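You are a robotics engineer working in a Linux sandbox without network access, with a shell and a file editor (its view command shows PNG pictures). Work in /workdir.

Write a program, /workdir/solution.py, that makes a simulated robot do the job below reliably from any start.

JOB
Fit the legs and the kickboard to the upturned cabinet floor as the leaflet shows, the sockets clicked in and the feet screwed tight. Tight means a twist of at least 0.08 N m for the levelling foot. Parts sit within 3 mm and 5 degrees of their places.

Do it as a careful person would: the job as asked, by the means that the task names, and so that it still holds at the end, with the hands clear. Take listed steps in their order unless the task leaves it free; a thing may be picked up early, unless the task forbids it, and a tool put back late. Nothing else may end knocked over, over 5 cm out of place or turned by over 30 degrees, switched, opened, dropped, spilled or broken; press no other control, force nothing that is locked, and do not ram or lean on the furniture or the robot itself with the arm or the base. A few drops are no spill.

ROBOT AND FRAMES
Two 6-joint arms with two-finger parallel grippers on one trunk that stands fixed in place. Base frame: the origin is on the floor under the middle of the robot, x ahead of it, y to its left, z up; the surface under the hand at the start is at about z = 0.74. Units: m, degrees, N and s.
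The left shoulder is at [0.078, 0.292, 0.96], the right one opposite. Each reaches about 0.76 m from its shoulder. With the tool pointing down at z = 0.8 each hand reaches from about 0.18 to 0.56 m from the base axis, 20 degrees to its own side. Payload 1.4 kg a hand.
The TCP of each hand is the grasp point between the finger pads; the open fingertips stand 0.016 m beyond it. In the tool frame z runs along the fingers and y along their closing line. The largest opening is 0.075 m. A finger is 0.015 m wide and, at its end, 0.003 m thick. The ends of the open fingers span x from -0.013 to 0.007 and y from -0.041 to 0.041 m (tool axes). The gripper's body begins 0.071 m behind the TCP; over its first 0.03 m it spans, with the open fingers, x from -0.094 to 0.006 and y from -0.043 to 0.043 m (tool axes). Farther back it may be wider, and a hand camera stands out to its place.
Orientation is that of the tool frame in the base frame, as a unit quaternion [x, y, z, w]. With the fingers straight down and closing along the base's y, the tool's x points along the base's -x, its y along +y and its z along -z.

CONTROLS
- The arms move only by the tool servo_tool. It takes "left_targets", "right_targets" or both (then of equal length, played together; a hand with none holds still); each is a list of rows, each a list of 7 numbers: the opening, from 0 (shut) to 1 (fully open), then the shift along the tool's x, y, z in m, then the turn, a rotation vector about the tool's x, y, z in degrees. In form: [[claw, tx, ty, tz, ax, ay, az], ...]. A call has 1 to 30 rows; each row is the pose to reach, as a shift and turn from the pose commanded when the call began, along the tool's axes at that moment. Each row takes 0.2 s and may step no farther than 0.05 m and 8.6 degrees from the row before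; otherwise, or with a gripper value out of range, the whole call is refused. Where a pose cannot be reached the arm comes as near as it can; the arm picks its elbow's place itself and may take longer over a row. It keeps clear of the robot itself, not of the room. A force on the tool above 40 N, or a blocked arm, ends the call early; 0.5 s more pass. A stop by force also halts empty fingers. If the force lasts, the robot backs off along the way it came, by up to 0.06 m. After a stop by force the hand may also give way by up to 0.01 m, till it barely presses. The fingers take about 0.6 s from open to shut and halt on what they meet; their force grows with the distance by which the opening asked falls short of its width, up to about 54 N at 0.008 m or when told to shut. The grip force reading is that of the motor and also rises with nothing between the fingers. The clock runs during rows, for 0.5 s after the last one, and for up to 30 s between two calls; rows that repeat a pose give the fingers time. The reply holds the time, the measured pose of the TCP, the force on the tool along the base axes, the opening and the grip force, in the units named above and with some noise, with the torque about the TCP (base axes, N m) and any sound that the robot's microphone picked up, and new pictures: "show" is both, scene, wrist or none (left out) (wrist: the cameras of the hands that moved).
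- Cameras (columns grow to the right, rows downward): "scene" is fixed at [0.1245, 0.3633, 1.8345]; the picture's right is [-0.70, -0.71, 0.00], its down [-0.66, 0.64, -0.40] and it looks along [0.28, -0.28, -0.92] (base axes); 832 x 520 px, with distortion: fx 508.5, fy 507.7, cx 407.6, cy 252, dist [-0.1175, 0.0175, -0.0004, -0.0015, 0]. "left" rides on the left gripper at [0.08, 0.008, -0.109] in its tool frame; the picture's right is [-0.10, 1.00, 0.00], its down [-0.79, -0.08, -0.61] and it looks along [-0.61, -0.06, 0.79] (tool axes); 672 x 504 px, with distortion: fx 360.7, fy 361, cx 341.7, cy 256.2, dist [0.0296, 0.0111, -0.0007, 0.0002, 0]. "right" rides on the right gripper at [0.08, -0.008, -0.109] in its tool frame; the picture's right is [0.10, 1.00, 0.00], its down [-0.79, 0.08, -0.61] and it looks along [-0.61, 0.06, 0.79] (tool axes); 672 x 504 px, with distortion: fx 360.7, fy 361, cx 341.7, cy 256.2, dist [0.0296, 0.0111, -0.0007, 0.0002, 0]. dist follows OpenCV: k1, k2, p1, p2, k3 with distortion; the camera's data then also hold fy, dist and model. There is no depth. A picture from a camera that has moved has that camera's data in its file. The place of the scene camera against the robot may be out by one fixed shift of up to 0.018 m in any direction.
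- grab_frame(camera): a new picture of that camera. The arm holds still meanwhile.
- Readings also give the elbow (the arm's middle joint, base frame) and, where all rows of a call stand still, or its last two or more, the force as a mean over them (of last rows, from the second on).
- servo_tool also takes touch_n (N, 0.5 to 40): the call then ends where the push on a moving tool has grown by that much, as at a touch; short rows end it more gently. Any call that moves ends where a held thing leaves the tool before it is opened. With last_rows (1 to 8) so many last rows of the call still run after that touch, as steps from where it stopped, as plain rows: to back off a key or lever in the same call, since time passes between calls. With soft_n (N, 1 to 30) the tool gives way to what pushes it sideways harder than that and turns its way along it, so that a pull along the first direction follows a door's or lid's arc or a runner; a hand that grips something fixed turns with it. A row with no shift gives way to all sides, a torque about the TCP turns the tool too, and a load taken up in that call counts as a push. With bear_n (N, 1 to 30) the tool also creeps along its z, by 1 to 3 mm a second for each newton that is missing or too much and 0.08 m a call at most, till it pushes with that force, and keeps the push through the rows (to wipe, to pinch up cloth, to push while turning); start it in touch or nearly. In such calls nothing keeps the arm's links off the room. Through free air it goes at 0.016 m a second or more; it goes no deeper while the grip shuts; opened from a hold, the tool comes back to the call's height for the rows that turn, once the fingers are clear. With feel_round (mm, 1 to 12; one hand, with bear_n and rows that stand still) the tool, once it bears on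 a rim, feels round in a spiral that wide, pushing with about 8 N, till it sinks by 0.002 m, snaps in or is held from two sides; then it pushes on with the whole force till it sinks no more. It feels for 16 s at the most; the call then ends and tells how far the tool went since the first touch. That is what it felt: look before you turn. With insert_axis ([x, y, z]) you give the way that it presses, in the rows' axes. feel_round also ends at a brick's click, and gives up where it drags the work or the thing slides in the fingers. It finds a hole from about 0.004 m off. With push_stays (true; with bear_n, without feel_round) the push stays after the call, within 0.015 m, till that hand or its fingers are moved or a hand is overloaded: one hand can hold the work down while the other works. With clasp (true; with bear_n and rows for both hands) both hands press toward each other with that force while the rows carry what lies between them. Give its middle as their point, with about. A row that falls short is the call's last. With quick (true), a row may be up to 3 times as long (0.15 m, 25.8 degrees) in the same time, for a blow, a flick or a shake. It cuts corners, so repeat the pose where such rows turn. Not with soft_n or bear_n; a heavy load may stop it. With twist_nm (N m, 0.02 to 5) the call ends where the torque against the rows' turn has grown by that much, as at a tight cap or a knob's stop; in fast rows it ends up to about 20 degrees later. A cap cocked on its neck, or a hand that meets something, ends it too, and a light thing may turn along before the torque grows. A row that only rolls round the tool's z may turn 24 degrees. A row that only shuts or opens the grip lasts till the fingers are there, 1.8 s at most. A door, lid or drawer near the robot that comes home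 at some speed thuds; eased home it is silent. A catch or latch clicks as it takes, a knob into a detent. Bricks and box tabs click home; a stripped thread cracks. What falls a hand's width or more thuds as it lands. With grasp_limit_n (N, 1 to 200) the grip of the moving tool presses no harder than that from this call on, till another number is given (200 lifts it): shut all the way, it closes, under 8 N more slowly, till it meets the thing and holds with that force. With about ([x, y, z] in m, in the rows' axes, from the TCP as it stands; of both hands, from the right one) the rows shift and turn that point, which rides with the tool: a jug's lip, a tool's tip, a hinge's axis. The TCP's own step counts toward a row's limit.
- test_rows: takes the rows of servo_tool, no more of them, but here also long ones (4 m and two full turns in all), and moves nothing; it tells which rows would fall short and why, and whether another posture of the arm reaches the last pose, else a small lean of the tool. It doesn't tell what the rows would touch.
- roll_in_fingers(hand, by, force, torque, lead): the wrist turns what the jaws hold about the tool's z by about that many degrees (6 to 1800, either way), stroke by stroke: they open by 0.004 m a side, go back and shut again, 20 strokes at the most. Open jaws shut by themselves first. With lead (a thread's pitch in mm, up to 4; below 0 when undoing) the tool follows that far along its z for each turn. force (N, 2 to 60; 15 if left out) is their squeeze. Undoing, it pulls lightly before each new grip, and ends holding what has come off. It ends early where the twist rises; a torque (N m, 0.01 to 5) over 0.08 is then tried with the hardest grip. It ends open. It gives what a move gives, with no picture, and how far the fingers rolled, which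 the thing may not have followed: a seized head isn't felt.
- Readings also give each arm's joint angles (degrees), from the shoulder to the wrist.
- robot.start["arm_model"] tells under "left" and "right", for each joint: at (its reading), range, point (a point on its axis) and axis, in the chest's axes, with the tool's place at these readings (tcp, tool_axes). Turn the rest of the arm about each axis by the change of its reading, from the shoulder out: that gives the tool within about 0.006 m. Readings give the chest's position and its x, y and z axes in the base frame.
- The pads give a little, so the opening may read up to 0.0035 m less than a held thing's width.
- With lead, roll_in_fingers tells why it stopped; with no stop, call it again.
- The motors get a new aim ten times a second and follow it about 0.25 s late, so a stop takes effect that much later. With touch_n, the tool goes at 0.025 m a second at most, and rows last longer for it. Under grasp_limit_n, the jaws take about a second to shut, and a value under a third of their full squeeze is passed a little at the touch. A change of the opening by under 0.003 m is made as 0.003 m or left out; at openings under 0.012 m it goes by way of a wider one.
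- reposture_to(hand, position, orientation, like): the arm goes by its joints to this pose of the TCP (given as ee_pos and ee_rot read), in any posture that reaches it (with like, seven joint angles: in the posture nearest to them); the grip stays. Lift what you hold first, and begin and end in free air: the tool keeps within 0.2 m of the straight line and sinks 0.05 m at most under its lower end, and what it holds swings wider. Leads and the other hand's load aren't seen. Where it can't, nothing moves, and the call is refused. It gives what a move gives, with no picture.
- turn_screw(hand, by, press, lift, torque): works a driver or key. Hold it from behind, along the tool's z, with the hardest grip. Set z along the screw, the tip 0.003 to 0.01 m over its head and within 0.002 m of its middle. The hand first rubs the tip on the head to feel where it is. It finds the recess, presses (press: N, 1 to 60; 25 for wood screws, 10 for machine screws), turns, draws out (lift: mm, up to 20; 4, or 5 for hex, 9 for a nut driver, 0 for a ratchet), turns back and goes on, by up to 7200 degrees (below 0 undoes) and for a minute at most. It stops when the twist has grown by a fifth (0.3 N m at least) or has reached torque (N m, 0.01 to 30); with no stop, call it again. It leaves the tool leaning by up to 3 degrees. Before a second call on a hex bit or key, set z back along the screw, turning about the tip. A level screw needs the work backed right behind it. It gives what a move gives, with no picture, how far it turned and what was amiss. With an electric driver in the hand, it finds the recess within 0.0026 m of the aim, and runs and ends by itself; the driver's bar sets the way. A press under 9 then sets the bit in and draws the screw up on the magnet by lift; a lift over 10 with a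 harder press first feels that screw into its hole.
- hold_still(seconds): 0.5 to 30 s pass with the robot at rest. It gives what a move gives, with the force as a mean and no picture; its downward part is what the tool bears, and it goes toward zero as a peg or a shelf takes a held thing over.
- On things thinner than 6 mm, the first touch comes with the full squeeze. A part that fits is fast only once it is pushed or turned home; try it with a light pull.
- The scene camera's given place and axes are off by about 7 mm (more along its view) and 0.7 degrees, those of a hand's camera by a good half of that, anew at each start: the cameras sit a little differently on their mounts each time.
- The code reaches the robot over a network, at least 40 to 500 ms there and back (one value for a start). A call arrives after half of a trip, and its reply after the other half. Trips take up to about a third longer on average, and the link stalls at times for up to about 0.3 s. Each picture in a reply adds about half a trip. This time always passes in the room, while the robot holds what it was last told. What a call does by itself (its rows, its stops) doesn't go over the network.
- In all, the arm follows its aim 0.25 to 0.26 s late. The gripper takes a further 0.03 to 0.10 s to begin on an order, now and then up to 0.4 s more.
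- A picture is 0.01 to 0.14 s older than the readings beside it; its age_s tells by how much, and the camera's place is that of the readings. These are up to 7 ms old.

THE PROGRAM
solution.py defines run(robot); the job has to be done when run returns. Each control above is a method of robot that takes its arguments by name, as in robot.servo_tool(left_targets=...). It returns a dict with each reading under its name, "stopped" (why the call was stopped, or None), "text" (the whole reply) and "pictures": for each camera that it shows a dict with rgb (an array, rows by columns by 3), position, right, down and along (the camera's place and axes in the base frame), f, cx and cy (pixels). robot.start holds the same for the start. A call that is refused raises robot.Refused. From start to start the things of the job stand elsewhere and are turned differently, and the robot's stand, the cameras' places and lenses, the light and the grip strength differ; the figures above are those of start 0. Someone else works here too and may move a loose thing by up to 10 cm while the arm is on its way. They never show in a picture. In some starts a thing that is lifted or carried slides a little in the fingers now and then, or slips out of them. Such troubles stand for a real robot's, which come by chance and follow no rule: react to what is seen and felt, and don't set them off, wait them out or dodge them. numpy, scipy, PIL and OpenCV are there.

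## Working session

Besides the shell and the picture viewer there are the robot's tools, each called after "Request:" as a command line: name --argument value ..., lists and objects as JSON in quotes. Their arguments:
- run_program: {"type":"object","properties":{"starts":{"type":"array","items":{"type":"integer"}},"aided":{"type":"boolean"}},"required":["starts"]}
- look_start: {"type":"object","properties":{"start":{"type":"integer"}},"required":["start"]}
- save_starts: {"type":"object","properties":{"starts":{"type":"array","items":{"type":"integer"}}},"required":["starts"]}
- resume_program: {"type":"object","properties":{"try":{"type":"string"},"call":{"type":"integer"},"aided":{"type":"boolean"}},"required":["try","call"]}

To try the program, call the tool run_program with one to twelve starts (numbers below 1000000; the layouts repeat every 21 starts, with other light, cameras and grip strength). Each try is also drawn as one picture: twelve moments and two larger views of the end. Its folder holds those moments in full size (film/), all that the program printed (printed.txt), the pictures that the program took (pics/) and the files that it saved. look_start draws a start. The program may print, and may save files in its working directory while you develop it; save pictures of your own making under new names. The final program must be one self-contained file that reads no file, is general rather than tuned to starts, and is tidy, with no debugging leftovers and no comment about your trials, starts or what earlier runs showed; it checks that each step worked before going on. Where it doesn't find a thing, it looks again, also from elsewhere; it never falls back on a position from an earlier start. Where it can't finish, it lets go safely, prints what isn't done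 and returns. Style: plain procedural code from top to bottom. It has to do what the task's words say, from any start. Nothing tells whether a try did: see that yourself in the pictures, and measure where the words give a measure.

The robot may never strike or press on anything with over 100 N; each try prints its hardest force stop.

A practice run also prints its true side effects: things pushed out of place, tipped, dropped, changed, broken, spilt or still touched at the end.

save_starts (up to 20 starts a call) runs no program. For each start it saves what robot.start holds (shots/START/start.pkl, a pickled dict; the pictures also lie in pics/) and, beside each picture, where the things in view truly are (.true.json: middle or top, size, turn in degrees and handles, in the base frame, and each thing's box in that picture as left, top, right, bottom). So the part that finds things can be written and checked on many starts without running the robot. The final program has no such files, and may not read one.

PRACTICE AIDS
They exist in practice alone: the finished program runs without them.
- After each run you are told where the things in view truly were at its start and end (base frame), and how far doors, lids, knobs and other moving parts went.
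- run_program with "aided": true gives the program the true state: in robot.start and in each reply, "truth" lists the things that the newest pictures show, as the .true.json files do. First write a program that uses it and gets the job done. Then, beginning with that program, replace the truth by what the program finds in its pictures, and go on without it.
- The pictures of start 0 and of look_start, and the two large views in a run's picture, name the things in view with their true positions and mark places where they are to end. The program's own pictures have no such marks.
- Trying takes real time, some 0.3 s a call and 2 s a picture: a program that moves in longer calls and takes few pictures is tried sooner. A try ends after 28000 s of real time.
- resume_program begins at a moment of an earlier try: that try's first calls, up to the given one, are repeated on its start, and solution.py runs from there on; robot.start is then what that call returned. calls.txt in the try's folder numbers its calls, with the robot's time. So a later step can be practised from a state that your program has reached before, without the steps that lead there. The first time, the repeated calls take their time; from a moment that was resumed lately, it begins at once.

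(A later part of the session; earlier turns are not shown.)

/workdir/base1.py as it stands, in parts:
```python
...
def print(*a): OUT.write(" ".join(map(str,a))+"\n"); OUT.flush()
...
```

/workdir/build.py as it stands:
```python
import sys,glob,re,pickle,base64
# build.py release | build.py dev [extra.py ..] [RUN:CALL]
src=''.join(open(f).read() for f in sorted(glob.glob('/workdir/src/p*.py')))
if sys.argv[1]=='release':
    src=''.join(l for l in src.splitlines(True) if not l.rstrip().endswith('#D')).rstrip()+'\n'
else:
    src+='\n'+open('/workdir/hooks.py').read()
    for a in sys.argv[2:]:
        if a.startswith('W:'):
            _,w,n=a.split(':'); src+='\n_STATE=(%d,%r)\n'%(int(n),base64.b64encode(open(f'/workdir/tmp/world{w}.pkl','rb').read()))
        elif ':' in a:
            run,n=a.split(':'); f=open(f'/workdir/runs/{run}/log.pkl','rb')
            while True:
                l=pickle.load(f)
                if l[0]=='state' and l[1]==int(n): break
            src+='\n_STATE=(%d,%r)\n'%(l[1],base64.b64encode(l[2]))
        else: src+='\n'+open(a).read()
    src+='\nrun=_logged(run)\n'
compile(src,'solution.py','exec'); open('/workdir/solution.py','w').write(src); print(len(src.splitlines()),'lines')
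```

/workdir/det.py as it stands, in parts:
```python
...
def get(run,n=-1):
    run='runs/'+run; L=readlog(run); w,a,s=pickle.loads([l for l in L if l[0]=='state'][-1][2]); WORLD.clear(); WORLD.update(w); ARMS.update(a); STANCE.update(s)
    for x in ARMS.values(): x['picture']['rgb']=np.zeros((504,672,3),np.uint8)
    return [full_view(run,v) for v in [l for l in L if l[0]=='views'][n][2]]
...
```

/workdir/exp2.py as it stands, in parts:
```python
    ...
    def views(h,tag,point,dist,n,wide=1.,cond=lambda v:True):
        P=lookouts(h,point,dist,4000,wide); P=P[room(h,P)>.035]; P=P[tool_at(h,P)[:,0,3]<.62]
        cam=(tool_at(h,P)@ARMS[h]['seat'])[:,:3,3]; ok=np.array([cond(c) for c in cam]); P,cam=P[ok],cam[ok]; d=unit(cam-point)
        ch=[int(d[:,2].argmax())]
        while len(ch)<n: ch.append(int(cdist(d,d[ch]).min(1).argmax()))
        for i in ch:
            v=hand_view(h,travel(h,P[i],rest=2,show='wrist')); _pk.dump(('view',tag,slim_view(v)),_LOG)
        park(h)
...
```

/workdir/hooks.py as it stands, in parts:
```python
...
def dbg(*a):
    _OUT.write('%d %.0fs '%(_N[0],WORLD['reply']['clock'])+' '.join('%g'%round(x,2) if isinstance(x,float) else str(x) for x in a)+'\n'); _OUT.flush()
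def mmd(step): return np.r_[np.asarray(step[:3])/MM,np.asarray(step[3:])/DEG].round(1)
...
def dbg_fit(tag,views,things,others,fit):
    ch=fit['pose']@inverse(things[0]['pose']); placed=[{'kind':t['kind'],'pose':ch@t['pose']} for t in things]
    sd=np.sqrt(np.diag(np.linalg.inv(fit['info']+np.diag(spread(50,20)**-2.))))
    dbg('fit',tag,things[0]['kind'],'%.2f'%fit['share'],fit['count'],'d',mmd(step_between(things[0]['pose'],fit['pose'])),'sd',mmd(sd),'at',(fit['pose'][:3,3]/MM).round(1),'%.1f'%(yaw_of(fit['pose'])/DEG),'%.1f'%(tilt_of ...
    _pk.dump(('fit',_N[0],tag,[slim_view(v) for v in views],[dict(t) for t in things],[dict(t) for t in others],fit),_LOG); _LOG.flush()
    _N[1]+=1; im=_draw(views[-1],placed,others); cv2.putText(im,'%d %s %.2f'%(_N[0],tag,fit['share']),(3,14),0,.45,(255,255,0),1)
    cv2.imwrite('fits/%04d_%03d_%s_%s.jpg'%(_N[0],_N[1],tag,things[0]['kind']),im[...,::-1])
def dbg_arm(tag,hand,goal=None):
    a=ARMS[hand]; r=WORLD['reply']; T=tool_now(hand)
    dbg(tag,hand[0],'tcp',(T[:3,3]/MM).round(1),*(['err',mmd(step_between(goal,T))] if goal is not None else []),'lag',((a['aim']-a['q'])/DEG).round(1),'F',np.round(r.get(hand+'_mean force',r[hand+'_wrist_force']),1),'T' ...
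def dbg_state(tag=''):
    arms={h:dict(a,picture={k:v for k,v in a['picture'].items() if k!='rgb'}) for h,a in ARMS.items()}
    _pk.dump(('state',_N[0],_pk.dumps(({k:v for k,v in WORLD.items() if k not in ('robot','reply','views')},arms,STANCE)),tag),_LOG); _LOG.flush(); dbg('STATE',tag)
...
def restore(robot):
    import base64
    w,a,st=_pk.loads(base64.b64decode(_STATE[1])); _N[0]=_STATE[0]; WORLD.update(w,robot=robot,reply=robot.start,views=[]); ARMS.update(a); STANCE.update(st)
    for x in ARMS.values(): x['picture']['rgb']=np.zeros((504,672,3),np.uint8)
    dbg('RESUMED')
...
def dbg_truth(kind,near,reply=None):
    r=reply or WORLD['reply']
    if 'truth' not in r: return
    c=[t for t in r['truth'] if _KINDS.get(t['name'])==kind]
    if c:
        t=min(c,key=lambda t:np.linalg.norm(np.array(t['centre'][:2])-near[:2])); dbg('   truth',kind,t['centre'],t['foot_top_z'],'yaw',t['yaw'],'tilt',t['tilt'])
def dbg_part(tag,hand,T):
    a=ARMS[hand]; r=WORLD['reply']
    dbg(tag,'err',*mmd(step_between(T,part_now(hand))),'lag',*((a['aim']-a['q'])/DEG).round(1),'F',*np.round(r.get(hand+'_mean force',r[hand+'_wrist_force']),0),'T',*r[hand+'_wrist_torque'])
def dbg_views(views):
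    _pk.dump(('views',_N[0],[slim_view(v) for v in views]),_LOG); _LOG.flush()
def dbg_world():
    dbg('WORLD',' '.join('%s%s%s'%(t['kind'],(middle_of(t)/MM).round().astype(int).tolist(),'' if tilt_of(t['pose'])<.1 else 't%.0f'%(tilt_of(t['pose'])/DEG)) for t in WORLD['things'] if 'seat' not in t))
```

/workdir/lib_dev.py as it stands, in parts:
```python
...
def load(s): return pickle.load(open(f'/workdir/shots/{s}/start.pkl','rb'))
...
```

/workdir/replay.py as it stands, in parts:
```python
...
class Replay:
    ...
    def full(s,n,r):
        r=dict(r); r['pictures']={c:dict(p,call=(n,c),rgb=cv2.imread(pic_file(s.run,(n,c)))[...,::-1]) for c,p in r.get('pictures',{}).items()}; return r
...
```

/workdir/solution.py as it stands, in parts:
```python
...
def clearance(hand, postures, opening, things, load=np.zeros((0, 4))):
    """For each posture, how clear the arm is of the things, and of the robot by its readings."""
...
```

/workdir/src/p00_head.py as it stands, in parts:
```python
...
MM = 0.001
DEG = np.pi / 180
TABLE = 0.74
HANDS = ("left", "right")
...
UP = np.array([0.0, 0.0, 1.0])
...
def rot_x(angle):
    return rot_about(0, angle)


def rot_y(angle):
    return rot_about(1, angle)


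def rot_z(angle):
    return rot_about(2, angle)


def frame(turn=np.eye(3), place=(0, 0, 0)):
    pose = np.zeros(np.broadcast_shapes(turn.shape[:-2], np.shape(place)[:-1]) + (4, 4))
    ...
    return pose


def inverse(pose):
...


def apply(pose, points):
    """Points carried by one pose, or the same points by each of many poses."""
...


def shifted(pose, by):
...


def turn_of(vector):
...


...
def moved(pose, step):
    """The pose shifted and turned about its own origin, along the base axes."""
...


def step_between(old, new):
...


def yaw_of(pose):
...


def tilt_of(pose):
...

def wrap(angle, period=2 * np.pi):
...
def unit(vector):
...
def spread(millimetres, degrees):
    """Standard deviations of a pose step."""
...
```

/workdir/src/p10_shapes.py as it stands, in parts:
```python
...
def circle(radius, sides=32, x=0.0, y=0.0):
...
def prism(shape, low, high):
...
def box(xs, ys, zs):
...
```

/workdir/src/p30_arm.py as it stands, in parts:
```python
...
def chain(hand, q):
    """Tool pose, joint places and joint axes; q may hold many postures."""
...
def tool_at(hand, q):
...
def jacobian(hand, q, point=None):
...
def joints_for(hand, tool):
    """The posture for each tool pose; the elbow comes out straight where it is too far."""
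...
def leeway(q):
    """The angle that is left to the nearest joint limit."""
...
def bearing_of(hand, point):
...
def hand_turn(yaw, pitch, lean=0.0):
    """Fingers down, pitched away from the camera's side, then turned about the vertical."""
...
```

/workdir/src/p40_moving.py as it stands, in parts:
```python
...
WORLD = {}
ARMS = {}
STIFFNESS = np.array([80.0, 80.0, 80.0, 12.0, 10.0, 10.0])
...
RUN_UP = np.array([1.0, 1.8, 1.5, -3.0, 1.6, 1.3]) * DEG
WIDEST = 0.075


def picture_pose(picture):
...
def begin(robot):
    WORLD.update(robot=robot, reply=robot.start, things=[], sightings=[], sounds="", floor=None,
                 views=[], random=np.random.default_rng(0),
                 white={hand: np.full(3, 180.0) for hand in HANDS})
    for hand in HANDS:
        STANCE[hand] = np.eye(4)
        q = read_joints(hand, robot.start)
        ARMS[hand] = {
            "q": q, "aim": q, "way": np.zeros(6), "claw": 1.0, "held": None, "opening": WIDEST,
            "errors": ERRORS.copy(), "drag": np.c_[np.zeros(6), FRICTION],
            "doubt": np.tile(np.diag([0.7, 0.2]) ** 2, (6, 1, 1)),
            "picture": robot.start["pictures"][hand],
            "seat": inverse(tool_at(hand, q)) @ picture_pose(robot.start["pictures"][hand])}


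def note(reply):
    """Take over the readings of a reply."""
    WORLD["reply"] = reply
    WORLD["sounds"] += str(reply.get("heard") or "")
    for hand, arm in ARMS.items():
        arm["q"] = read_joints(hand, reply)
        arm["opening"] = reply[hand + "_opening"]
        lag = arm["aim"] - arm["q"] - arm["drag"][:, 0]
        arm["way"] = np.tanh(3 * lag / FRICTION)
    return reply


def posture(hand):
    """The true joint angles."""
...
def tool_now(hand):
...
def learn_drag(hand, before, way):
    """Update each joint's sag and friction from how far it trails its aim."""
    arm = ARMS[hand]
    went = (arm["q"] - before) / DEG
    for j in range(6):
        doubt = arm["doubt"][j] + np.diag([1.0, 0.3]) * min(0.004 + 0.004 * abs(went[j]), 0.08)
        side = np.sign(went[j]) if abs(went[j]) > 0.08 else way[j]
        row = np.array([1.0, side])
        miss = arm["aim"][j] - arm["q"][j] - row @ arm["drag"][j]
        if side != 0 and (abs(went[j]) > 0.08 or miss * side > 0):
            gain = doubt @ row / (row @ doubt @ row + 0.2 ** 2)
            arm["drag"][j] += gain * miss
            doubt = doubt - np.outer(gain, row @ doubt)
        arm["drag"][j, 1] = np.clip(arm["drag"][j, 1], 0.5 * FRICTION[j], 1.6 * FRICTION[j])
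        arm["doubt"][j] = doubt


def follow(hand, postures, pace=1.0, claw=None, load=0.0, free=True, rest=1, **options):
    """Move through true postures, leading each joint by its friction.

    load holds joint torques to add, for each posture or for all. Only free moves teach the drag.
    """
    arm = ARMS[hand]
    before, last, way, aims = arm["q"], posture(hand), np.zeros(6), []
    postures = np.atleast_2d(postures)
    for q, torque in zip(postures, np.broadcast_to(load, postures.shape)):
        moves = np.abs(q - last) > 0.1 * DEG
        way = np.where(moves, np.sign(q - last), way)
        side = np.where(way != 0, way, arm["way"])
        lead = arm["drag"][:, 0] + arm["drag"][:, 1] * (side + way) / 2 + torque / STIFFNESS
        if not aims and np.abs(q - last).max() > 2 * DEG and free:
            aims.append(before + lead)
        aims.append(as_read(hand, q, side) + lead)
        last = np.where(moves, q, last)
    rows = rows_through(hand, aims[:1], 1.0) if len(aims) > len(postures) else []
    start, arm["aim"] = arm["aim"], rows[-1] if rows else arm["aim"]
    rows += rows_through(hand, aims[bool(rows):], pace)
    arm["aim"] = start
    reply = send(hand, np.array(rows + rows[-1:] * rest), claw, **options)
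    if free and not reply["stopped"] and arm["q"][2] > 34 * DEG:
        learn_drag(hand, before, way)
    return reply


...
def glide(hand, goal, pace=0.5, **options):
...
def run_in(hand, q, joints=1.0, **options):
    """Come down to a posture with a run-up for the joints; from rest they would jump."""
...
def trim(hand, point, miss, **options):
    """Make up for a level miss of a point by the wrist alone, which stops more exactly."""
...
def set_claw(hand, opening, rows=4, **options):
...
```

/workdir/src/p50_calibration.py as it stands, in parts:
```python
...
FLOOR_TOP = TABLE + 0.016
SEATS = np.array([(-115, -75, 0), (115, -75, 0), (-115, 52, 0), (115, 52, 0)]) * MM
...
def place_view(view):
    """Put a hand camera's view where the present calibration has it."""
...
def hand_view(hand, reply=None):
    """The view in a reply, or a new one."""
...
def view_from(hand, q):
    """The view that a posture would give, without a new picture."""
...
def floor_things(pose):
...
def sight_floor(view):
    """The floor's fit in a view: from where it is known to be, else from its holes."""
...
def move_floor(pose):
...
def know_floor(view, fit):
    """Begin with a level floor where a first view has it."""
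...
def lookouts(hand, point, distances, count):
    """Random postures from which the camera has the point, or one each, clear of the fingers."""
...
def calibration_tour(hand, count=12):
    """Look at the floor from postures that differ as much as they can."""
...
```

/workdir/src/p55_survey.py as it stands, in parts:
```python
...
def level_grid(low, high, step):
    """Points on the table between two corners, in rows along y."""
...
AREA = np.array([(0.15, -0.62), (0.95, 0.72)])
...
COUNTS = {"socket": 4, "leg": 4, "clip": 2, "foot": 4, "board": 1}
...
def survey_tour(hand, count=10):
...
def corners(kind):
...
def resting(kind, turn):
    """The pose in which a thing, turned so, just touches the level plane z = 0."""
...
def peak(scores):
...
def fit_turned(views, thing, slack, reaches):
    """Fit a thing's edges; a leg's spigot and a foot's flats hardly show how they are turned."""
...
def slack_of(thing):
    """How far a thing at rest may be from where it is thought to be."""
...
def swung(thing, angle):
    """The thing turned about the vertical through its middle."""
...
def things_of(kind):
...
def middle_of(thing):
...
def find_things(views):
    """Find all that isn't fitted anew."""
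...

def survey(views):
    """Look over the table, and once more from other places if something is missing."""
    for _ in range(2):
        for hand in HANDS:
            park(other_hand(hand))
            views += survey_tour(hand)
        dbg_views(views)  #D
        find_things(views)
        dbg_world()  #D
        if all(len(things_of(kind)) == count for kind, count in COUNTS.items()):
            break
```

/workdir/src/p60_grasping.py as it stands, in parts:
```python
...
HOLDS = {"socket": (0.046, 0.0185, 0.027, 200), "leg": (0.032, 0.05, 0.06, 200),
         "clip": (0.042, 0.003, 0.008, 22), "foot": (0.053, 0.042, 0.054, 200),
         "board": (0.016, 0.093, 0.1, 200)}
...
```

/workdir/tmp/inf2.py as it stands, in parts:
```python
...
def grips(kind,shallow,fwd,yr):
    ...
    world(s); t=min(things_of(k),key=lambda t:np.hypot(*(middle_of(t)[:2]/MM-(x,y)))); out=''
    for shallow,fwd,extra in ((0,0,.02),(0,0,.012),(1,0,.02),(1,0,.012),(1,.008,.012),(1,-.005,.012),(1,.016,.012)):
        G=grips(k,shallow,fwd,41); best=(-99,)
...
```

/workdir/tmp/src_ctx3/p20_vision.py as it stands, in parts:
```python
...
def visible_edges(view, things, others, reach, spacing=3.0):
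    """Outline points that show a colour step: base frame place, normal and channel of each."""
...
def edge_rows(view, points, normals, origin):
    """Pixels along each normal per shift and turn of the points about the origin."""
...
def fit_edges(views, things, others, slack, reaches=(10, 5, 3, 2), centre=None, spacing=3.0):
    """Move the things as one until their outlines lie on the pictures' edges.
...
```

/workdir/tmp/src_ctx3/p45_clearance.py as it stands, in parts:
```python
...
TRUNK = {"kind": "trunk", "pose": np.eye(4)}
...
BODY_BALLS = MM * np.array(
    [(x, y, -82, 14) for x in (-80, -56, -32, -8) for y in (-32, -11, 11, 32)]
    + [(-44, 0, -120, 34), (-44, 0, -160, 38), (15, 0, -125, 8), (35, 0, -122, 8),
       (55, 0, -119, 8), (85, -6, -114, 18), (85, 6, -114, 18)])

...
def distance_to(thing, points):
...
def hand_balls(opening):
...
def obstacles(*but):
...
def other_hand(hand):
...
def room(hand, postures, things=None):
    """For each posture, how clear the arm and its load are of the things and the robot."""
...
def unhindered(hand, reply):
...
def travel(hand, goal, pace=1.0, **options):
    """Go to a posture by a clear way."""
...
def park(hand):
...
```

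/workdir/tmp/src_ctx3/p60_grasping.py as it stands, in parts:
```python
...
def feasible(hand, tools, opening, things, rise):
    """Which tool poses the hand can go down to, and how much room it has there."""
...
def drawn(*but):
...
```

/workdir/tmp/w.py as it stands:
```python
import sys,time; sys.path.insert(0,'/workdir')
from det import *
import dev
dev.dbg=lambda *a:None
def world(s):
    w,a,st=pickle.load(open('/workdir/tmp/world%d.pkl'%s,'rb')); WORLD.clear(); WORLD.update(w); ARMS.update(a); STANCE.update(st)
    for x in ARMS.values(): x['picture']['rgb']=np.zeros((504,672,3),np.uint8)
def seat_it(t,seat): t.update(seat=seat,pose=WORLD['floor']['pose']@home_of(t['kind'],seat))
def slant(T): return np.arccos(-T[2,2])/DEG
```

View /workdir/tmp/a.png

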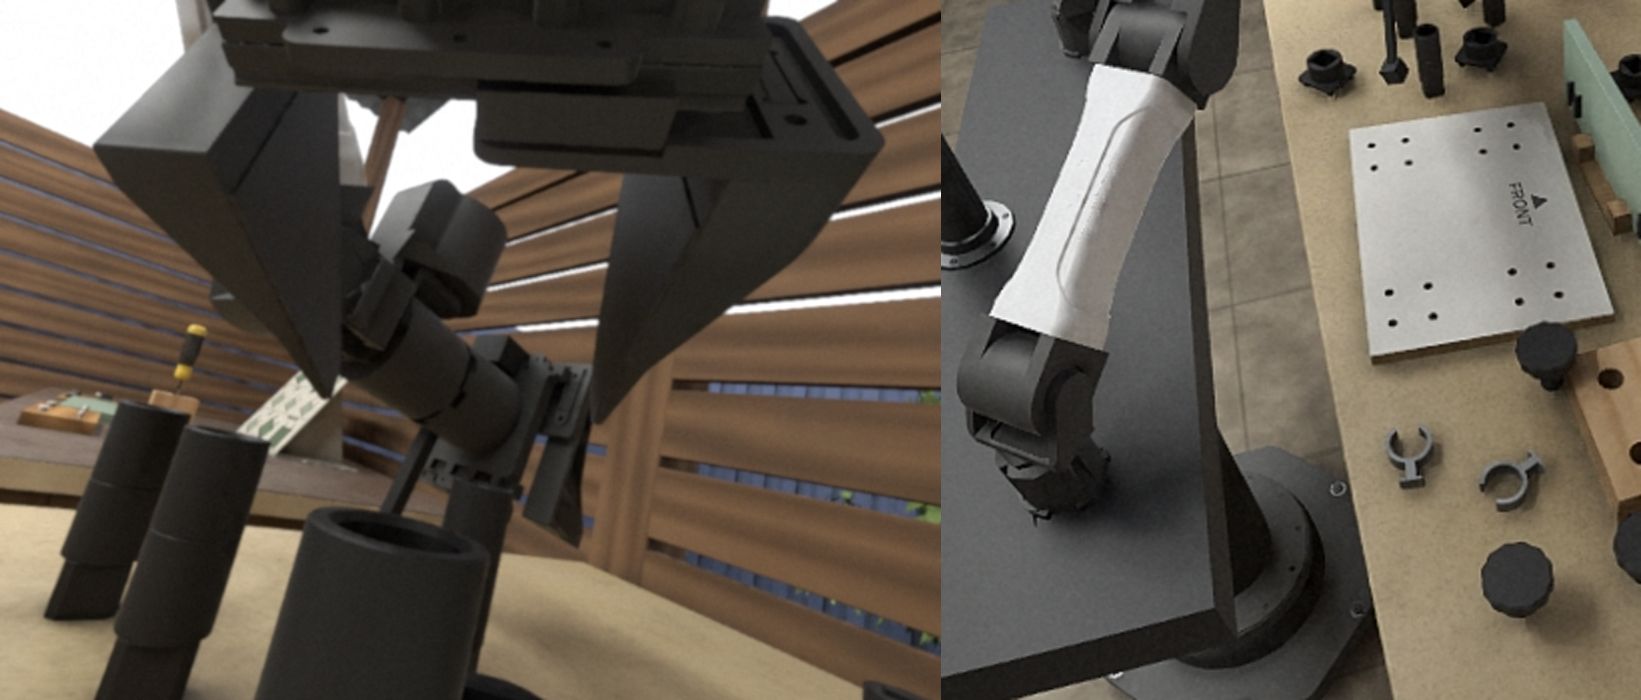

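```bash
cd /workdir && export OMP_NUM_THREADS=1 OPENBLAS_NUM_THREADS=1
python3 - <<'E'
p='/workdir/src/p45_clearance.py'; s=open(p).read()
s=s.replace("""       (55, 0, -119, 8), (85, -6, -114, 18), (85, 6, -114, 18)])""","""       (55, 0, -119, 8)]
    + [(x, y, z, radius) for x, z, radius in ((78, -118, 12), (88, -137, 18)) for y in (-6, 6)])""")
open(p,'w').write(s)
E
cd tmp; sed -i "s/(0,0,.02),(0,0,.012),(1,0,.02),(1,0,.012),(1,.008,.012),(1,-.005,.012),(1,.016,.012)/(0,0,.02),(1,0,.02),(1,.008,.02),(1,-.006,.02),(1,-.010,.02)/" inf2.py; python3 inf2.py; python3 -c "
import pickle; s=pickle.load(open('/workdir/shots/0/start.pkl','rb')); print([j['range'] for j in s['arm_model']['left']['joints']] if 'joints' in s['arm_model']['left'] else s['arm_model']['left'])"
```

```text
L 0   clip     4.8 r20    7.7 r15    7.8 r17    6.3 r 5    3.6 r 2
L 1   foot    -3.3 r70    3.6 l37    4.0 r37    3.7 l37    2.8 l35
L 3   foot     3.4 r55    6.5 r40    9.0 r43    6.8 r40    5.9 r58
L 4   clip     3.9 r37    6.9 r37    6.9 r37    6.9 r32    4.5 r27
L 6   clip     1.5 r27    2.6 r27    6.9 r32   -1.6 r25   -8.3 r25
L 7    leg    -4.8 l72   15.8 l50   15.5 l53   13.8 l48   10.6 l48
L11   clip    -3.3 r 5   -1.8 r 5    0.6 r 2   -6.1 r 7   -7.8 r10
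L13   clip     2.5 r45    5.5 r47    5.4 r27    5.5 r45    5.5 r45
L13    leg    -7.0 l40    4.4 l40    7.8 l42   -1.0 l40   -3.5 l37
L14   foot     7.0 r32   14.0 r32   15.6 r35   10.3 r32    8.8 r30
L15    leg     6.1 r68   13.0 r37   18.3 r40   11.3 r37    7.9 r37
L20 socket   -11.6 l55  -11.4 l65  -12.3 l57   -8.7 l60   -3.5 l65
L17 socket   -18.8 l68  -10.3 l68  -25.2 l73   -2.7 l65    4.8 l63
{'at': [24.12, 3.93, 0.0, 96.6, 78.83, 88.97, 23.82], 'range': [[-148.0, 173.0], [-88.0, 118.0], [0.0, 0.0], [2.0, 175.0], [-88.0, 88.0], [2.0, 178.0], [-118.0, 118.0]], 'point': [[0.06, 0.3, -0.0409], [0.0782, 0.2918, 0.0], [0.0782, 0.2918, 0.0], [0.0948, 0.2844, 0.2634], [0.3246, 0.1815, 0.2776], [0.3614, 0.1651, 0.2041], [0.3255, 0.1805, 0.1683]], 'axis': [[0.0, 0.0, -1.0], [0.4086, 0.9127, 0.0], [0.0, 0.0, 0.0], [0.4086, 0.9127, 0.0], [0.4086, 0.9127, 0.0], [0.9127, -0.4086, 0.0112], [-0.0028, 0.021, 0.9998]], 'slides': [False, False, False, False, False, False, False], 'tcp': [0.2819, 0.1779, 0.0372], 'tool_axes': [[-1.0, 0.0053, -0.0029], [0.0054, 0.9998, -0.021], [0.0028, -0.021, -0.9998]]}
```

```bash
cd /workdir/tmp && export OMP_NUM_THREADS=1 OPENBLAS_NUM_THREADS=1 && cat > inf3.py <<'E'
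exec(open('inf2.py').read().split("for s,k,x,y in cases")[0])
k='socket'
for var in ('all','noleg','slide30','noleg+slide30','noboard','noboard+noleg'):
    world(20); t=min(things_of(k),key=lambda t:np.hypot(*(middle_of(t)[:2]/MM-(723,57)))); out=''
    if 'noleg' in var: WORLD['things']=[x for x in WORLD['things'] if x['kind']!='leg']
    if 'noboard' in var: WORLD['things']=[x for x in WORLD['things'] if x['kind']!='board']
    if 'slide' in var: b=things_of('board')[0]; b['pose']=shifted(b['pose'],(0,-.03,0))
    for shallow,fwd,extra in ((0,0,.02),(1,0,.02),(1,-.006,.02),(1,-.01,.02)):
        G=grips(k,shallow,fwd,41); best=(-99,)
        for h in HANDS:
            T=t['pose']@G; q=joints_for(h,T); ok=(leeway(q)>-5*DEG)
            if not ok.any(): continue
            g=clearance(h,q[ok],min(HOLDS[k][0]+extra,.075),obstacles(t))/MM; i=g.argmax(); qq=q[ok][i:i+1]
            lim=min([(clearance(h,qq,.066,[o])[0],o['kind']) for o in obstacles(t)]+[(clearance(h,qq,.066,[])[0]-1e-5,'table')])[1]
            best=max(best,(g[i],h[0],slant(T[ok][i]),qq[0,4]/DEG,lim))
        out+='  %5.1f %s%2.0f J5 %3.0f %6s'%best
    print('%14s'%var,out)
print(things_of('stand')[0]['pose'][:3,3])
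E
python3 inf3.py
```

```text
           all   -11.6 l55 J5 103  board  -10.2 l68 J5  49  board   -8.7 l60 J5 114  board   -3.5 l65 J5  49  board
         noleg   -11.6 l55 J5 103  board  -10.2 l68 J5  49  board   -8.7 l60 J5 114  board   -3.5 l65 J5  49  board
       slide30    -8.2 l60 J5  62  board   -4.9 l65 J5  55  board    2.5 l63 J5  56  board    4.9 l60 J5  57  board
 noleg+slide30    -8.2 l60 J5  62  board   -4.9 l65 J5  55  board    2.5 l63 J5  56  board    4.9 l60 J5  57  board
       noboard    14.1 l55 J5  78  floor   20.8 l55 J5  78  floor   21.7 l52 J5  79    leg   22.4 l52 J5  78    leg
 noboard+noleg    14.1 l55 J5  78  floor   24.9 l55 J5  73  floor   26.8 l55 J5  68  floor   26.5 l52 J5  74  floor
[0.6  0.03 0.74]
```

```bash
cd /workdir && python3 -c "
import cv2,numpy as np,glob
ims=[cv2.resize(cv2.imread(glob.glob('shots/%d/pics/*scene.png'%s)[0]),(416,260),interpolation=cv2.INTER_AREA) for s in (4,25,7,28,20,17,38,1,3,13,11,6)]
cv2.imwrite('tmp/a.png',np.vstack([np.hstack(ims[i:i+4]) for i in (0,4,8)]))"
```

```text
(no output)
```

View /workdir/tmp/a.png

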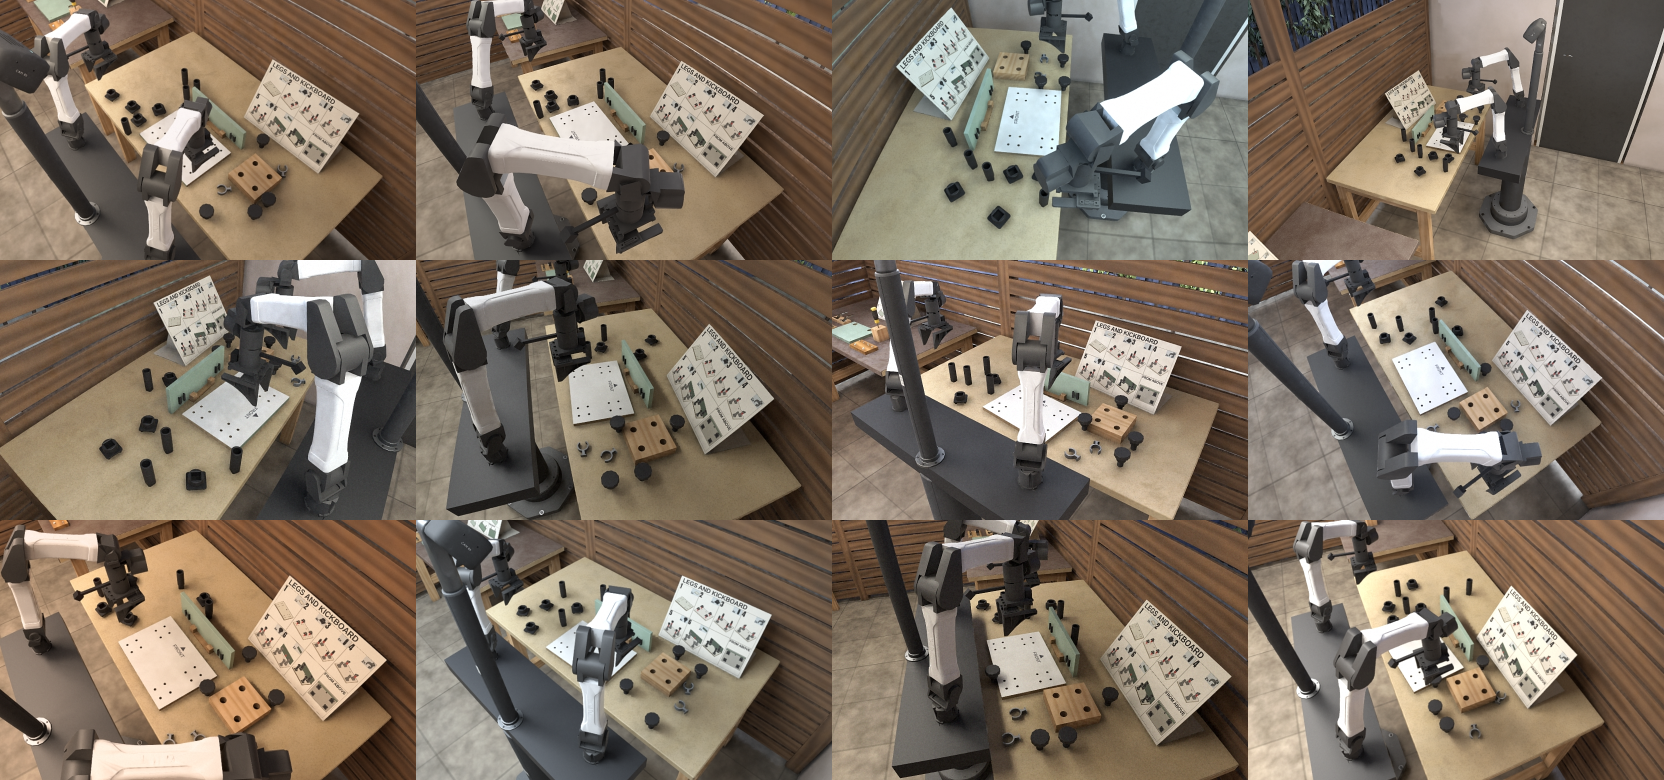

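```bash
cd /workdir && cp -r src src_ctx6 && git init -q 2>/dev/null; cat > src/p60_planning.py <<'E'
# ---------------------------------------------------------------- planning moves

PAD = np.array([-0.002, 0.0, 0.008])
# Per part: its width in the fingers, how low on it their tips may go, the least height of the
# pads' middle, how much higher the very tips still hold it, and the grip force.
HOLDS = {"socket": (0.046, 0.0185, 0.027, 0.008, 200), "leg": (0.032, 0.05, 0.06, 0.023, 200),
         "clip": (0.042, 0.003, 0.008, 0.003, 22), "foot": (0.053, 0.042, 0.052, 0.009, 200),
         "board": (0.016, 0.093, 0.1, 0.0, 200)}
# Per part: its height over the floor when it is home, how far above that it enters, and how
# far off it may be there.
FITS = {"socket": (-0.010, 0.010, 0.0013), "leg": (0.0057, 0.0223, 0.002),
        "clip": (0.028, 0.073, 0.0013), "foot": (0.0703, 0.030, 0.002),
        "board": (0.0, 0.032, 0.002)}
# Per part: in how many turns it fits, the most that the hand may slant while fitting it, and the
# most strain.
LIMITS = {"socket": (4, 29, 0.2), "leg": (4, 41, 0.34), "clip": (1, 41, 0.34),
          "foot": (12, 41, 0.34), "board": (1, 91, 0.9)}
SIDE_REST = {"socket": 105 * DEG, "leg": 90 * DEG, "foot": 71 * DEG}


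def open_width(kind):
    return float(np.clip(HOLDS[kind][0] + 0.02, 0.045, WIDEST))


def grip_choices(kind):
    """Rows of yaw, pitch, shift (mm), whether only the tips hold, and what the choice costs."""
    if kind == "board":
        return [(yaw, pitch, shift, 0, (shift / 240) ** 2) for yaw, pitch, shift in
                product((0, 180), range(-90, 91, 3), range(-150, 151, 10))]
    yaws = [yaw for yaw in np.arange(0, 360, 7.5) if kind != "clip" or abs(yaw % 180 - 90) < 38]
    pitches = range(-40, 61, 4) if kind == "clip" else range(-135, 136, 5)
    rows = [(yaw, pitch, 0, 0, 0.0) for yaw, pitch in product(yaws, pitches)]
    for shift, cost, least in ((0, 0.06, 0), (8, 0.09, 0), (15, 0.14, 0), (-6, 0.2, 50), (-10, 0.3, 55)):
        rows += [(yaw, pitch, shift, 1, cost) for yaw, pitch in product(yaws, range(least, 76, 3))]
    return rows


def grips_of(kind):
    """Tool poses, in a part's frame, that hold it, and their costs."""
    width, low, middle, spare, _ = HOLDS[kind]
    yaw, pitch, shift, shallow, cost = np.array(grip_choices(kind), float).T
    turns = hand_turn(yaw * DEG, pitch * DEG)
    depth = -(turns @ (np.array([(-0.010, 0, 0.016), (0.007, 0, 0.016)]) - PAD).T)[:, 2].min(1)
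    pads = np.c_[MM * shift * np.cos(yaw * DEG), MM * shift * np.sin(yaw * DEG),
                 np.maximum(low + depth, middle) + shallow * spare]
    grips = frame(turns, pads) @ frame(place=-PAD)
    balls = hand_balls(width + 0.004)
    gap = distance_to({"kind": kind, "pose": np.eye(4)}, apply(grips, balls[:, :3])) - balls[:, 3]
    good = (gap.min(1) > 0) & (gap[:, -len(BODY_BALLS):].min(1) > 0.003)
    return grips[good], cost[good]


GRIPS = {kind: grips_of(kind) for kind in HOLDS}


def home_of(kind, seat, turn=0.0):
    """A part's fitted pose in the floor's frame."""
    place = np.array([0, 0.0985, 0]) if kind == "board" else SEATS[seat]
    return frame(rot_z(turn), place + FITS[kind][0] * UP)


def backed_off(tools, distance):
    """Tool poses drawn back, halfway between straight up and along the fingers."""
    return shifted(tools, distance * unit(UP - tools[..., :3, 2]))


def strain(hand, tools, opening, things, rise=0.035, slack=0.0):
    """What it costs the hand to work at each tool pose and over it; infinite where it can't.

    With a slack of 1, the margins that a plan keeps may be used up.
    """
    shape, tools = tools.shape[:-2], tools.reshape(-1, 4, 4)
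    cost = np.full(len(tools), np.inf)
    keep = np.nonzero(leeway(joints_for(hand, tools)) > (1.5 - 3.5 * slack) * DEG)[0]
    q, above = joints_for(hand, tools[keep]), joints_for(hand, shifted(tools[keep], rise * UP))
    gap = np.where(leeway(above) > -(1 + 3.5 * slack) * DEG, 1.0, -1.0)
    for postures in (q, joints_for(hand, backed_off(tools[keep], 0.025)), above):
        clear = np.nonzero(gap > -0.003 * slack)[0]
        for part in np.array_split(clear, len(clear) // 4000 + 1) if len(clear) else []:
            gap[part] = np.minimum(gap[part], clearance(hand, postures[part], opening, things))
    pads, wrist = apply(tools[keep], PAD), chain(hand, q)[1][:, 3:5, :2]
    total = (np.linalg.norm(wrist - pads[:, None, :2], axis=-1).sum(1) + 0.02 * np.abs(q[:, 5])
             + 0.03 * np.maximum(1 - leeway(q) / (10 * DEG), 0)
             + 0.5 * np.maximum(48 * DEG - np.minimum(q, above)[:, 2], 0))
    for failed in WORLD["failed"]:
        total += 0.08 * ((np.linalg.norm(pads - failed[:3, 3], axis=1) < 0.06)
                         & ((tools[keep, :3, :3] * failed[:3, :3]).sum((1, 2)) > 2.9))
    cost[keep] = np.where(gap > -0.003 * slack, total + 25 * np.maximum(0.007 - gap, 0), np.inf)
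    return cost.reshape(shape)


def turns_of(kind):
    return np.arange(LIMITS[kind][0]) * 2 * np.pi / LIMITS[kind][0]


def seat_costs(hand, thing, seat, grips, slack=0.0):
    """Per turn of the part and grip, the cost of fitting it at a seat."""
    kind = thing["kind"]
    things = [t for t in obstacles(thing) if t.get("seat") != seat or kind in ("leg", "board")]
    upright = grips[:, 2, 2] < -np.cos((LIMITS[kind][1] + 8 * slack) * DEG)
    costs = np.full((LIMITS[kind][0], len(grips)), np.inf)
    tools = (WORLD["floor"]["pose"] @ home_of(kind, seat, turns_of(kind)))[:, None] @ grips[upright]
    costs[:, upright] = strain(hand, tools, open_width(kind), things, FITS[kind][1] + 0.012, slack)
    return np.where(costs < LIMITS[kind][2] + 0.25 * slack, costs, np.inf)


def pick_costs(hand, thing, poses, grips, slack=0.0):
    """Per pose of a part and grip, the cost of taking it up or putting it down there."""
    tools = poses[..., None, :, :] @ grips
    slant = np.abs(tools[..., 2, 1])
    level = slant < np.sin((8 + 12 * slack) * DEG)
    costs = np.full(level.shape, np.inf)
    costs[level] = 0.4 * strain(hand, tools[level], open_width(thing["kind"]), obstacles(thing),
                                slack=slack)
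    return costs + 0.4 * slant


def takings(thing):
    """The poses in which a part can be taken; the board's top may be drawn near in its stand."""
    pose = thing["pose"]
    if not any(distance_to(stand, pose[:3, 3]) < 0 for stand in things_of("stand")):
        return pose[None]
    pivot = frame(place=0.012 * UP)
    leans = frame(rot_x(np.sign(pose[0, 1]) * np.array([0, 3, 6]) * DEG))
    return standing(pose, pose[2, 3]) @ pivot @ leans @ inverse(pivot)


def picks_of(thing):
    """Per hand and grip, the cost of taking a part from where it is."""
    grips, costs = GRIPS[thing["kind"]]
    return {hand: pick_costs(hand, thing, takings(thing), grips).min(0) + costs for hand in HANDS}


def fits_of(thing, seat):
    """Per hand and grip, the cost of fitting a part at a seat."""
    grips, costs = GRIPS[thing["kind"]]
    firm = costs < 0.1
    fits = {hand: np.full(len(grips), np.inf) for hand in HANDS}
    for hand in HANDS:
        fits[hand][firm] = seat_costs(hand, thing, seat, grips[firm]).min(0) + 7 * costs[firm]
    return fits


def is_fallen(thing):
    return tilt_of(thing["pose"]) > 20 * DEG


def board_rests(board):
    """Poses in which the board can stand free on the table, the roomiest first."""
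    poses = frame(rot_z(np.arange(0, 360, 15) * DEG)[:, None], level_grid(*AREA, 0.04).reshape(-1, 3))
    poses = poses.reshape(-1, 4, 4)
    ends = apply(poses, [(-0.17, 0, 0), (0.17, 0, 0)])[..., :2]
    poses = poses[(ends @ WORLD["ground"][:, :2].T + WORLD["ground"][:, 2]).max((1, 2)) < 0.01]
    spine = apply(poses, box(np.linspace(-0.17, 0.17, 12), [0], (0.01, 0.06)))
    gap = np.min([distance_to(t, spine).min(1) - 0.02 * (t["kind"] in COUNTS)
                  for t in obstacles(board) + [TRUNK]], 0)
    order = np.argsort(-np.minimum(gap, 0.08) + WORLD["random"].uniform(0, 0.02, len(gap)))
    return poses[order[gap[order] > 0.025][:500]]


def rest_poses(thing):
    """Poses in which a part can be put down: the small ones on the cabinet floor's free middle."""
    kind, pose = thing["kind"], thing["pose"]
    if kind == "board":
        return board_rests(thing)
    spots = apply(WORLD["floor"]["pose"], box((-0.035, 0.035), (-0.075, -0.025, 0.025, 0.075), [0]))
    for other in obstacles(thing, WORLD["floor"]):
        spots = spots[distance_to(other, spots + 0.02 * UP) > 0.045]
    tilts = [np.eye(3)]
    if is_fallen(thing) and kind in SIDE_REST:
        tilts.append(rot_x(SIDE_REST[kind]) @ rot_z(np.arctan2(pose[2, 0], pose[2, 1])))
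    poses = np.array([resting(kind, rot_z(yaw * DEG) @ tilt)
                      for tilt in tilts for yaw in range(0, 360, 15)])
    poses = shifted(poses, -middle_of({"kind": kind, "pose": poses}) * (1, 1, 0))
    return shifted(poses, spots[:, None]).reshape(-1, 4, 4)


def some_of(costs, count):
    """Indices of some cheap choices, not all alike."""
    order = np.argsort(costs + WORLD["random"].uniform(0, 0.06, len(costs)))[:count]
    return order[np.isfinite(costs[order])]


def staged_plan(thing, picks, fits):
    """The first move of the cheapest way to a seat that puts the part down on the way."""
    poses, (grips, costs) = rest_poses(thing), GRIPS[thing["kind"]]
    level = (np.abs((thing["pose"] @ grips)[:, 2, 1]) < np.sin(4 * DEG)) & (costs == 0)
    chosen = {hand: np.unique(np.concatenate([some_of(picks[hand], 60), some_of(fits[hand], 90),
                                              np.nonzero(level & is_fallen(thing))[0]]))
              for hand in HANDS}
    rests = {hand: pick_costs(hand, thing, poses, grips[chosen[hand]]) for hand in HANDS}
    to_go = np.full(len(poses), np.inf)
    for _ in range(3):
        onward = {hand: np.minimum(fits[hand][chosen[hand]], 0.3 + (rests[hand] + to_go[:, None])
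                                   .min(0, initial=np.inf)) + costs[chosen[hand]] for hand in HANDS}
        to_go = np.min([(rests[hand] + onward[hand]).min(1, initial=np.inf) for hand in HANDS], 0)
    plan, least = None, np.inf
    for hand in HANDS:
        total = picks[hand][chosen[hand]] + rests[hand] + to_go[:, None]
        if total.min(initial=np.inf) < least:
            least, (pose, grip) = total.min(), peak(-total)
            plan = {"hand": hand, "thing": thing, "seat": None, "pose": poses[pose],
                    "grip": grips[chosen[hand][grip]]}
    return plan


def plan_move(things, seats):
    """The next move: share the parts out to the seats, and serve the farthest seat first."""
    picks = [picks_of(thing) for thing in things]
    fits = [fits_of(things[0], seat) for seat in seats]
    direct = np.array([[[pick[hand] + fit[hand] for hand in HANDS] for fit in fits] for pick in picks])
    staged = np.array([[0.7 + min(min(pick[hand].min() for hand in HANDS), 5)] for pick in picks])
    table = np.minimum(direct.min((2, 3)), staged)
    ahead = apply(WORLD["floor"]["pose"], SEATS[seats])[:, 0]
    for i, j in sorted(zip(*linear_sum_assignment(table)), key=lambda pair: -ahead[pair[1]]):
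        plan = staged_plan(things[i], picks[i], fits[j]) if staged[i, 0] <= table[i, j] < 5 else None
        if plan:
            return plan
        if np.isfinite(direct[i, j].min()):
            side, grip = peak(-direct[i, j])
            return {"hand": HANDS[side], "thing": things[i], "seat": seats[j],
                    "grip": GRIPS[things[i]["kind"]][0][grip]}
    return None


def clearing_plan(things, seats):
    """A move that takes away what keeps the hands from these parts."""
    everything = WORLD["things"]
    middles = np.array([middle_of(thing) for thing in things])
    loose = [t for t in obstacles(*things) if t["kind"] in COUNTS and "seat" not in t]
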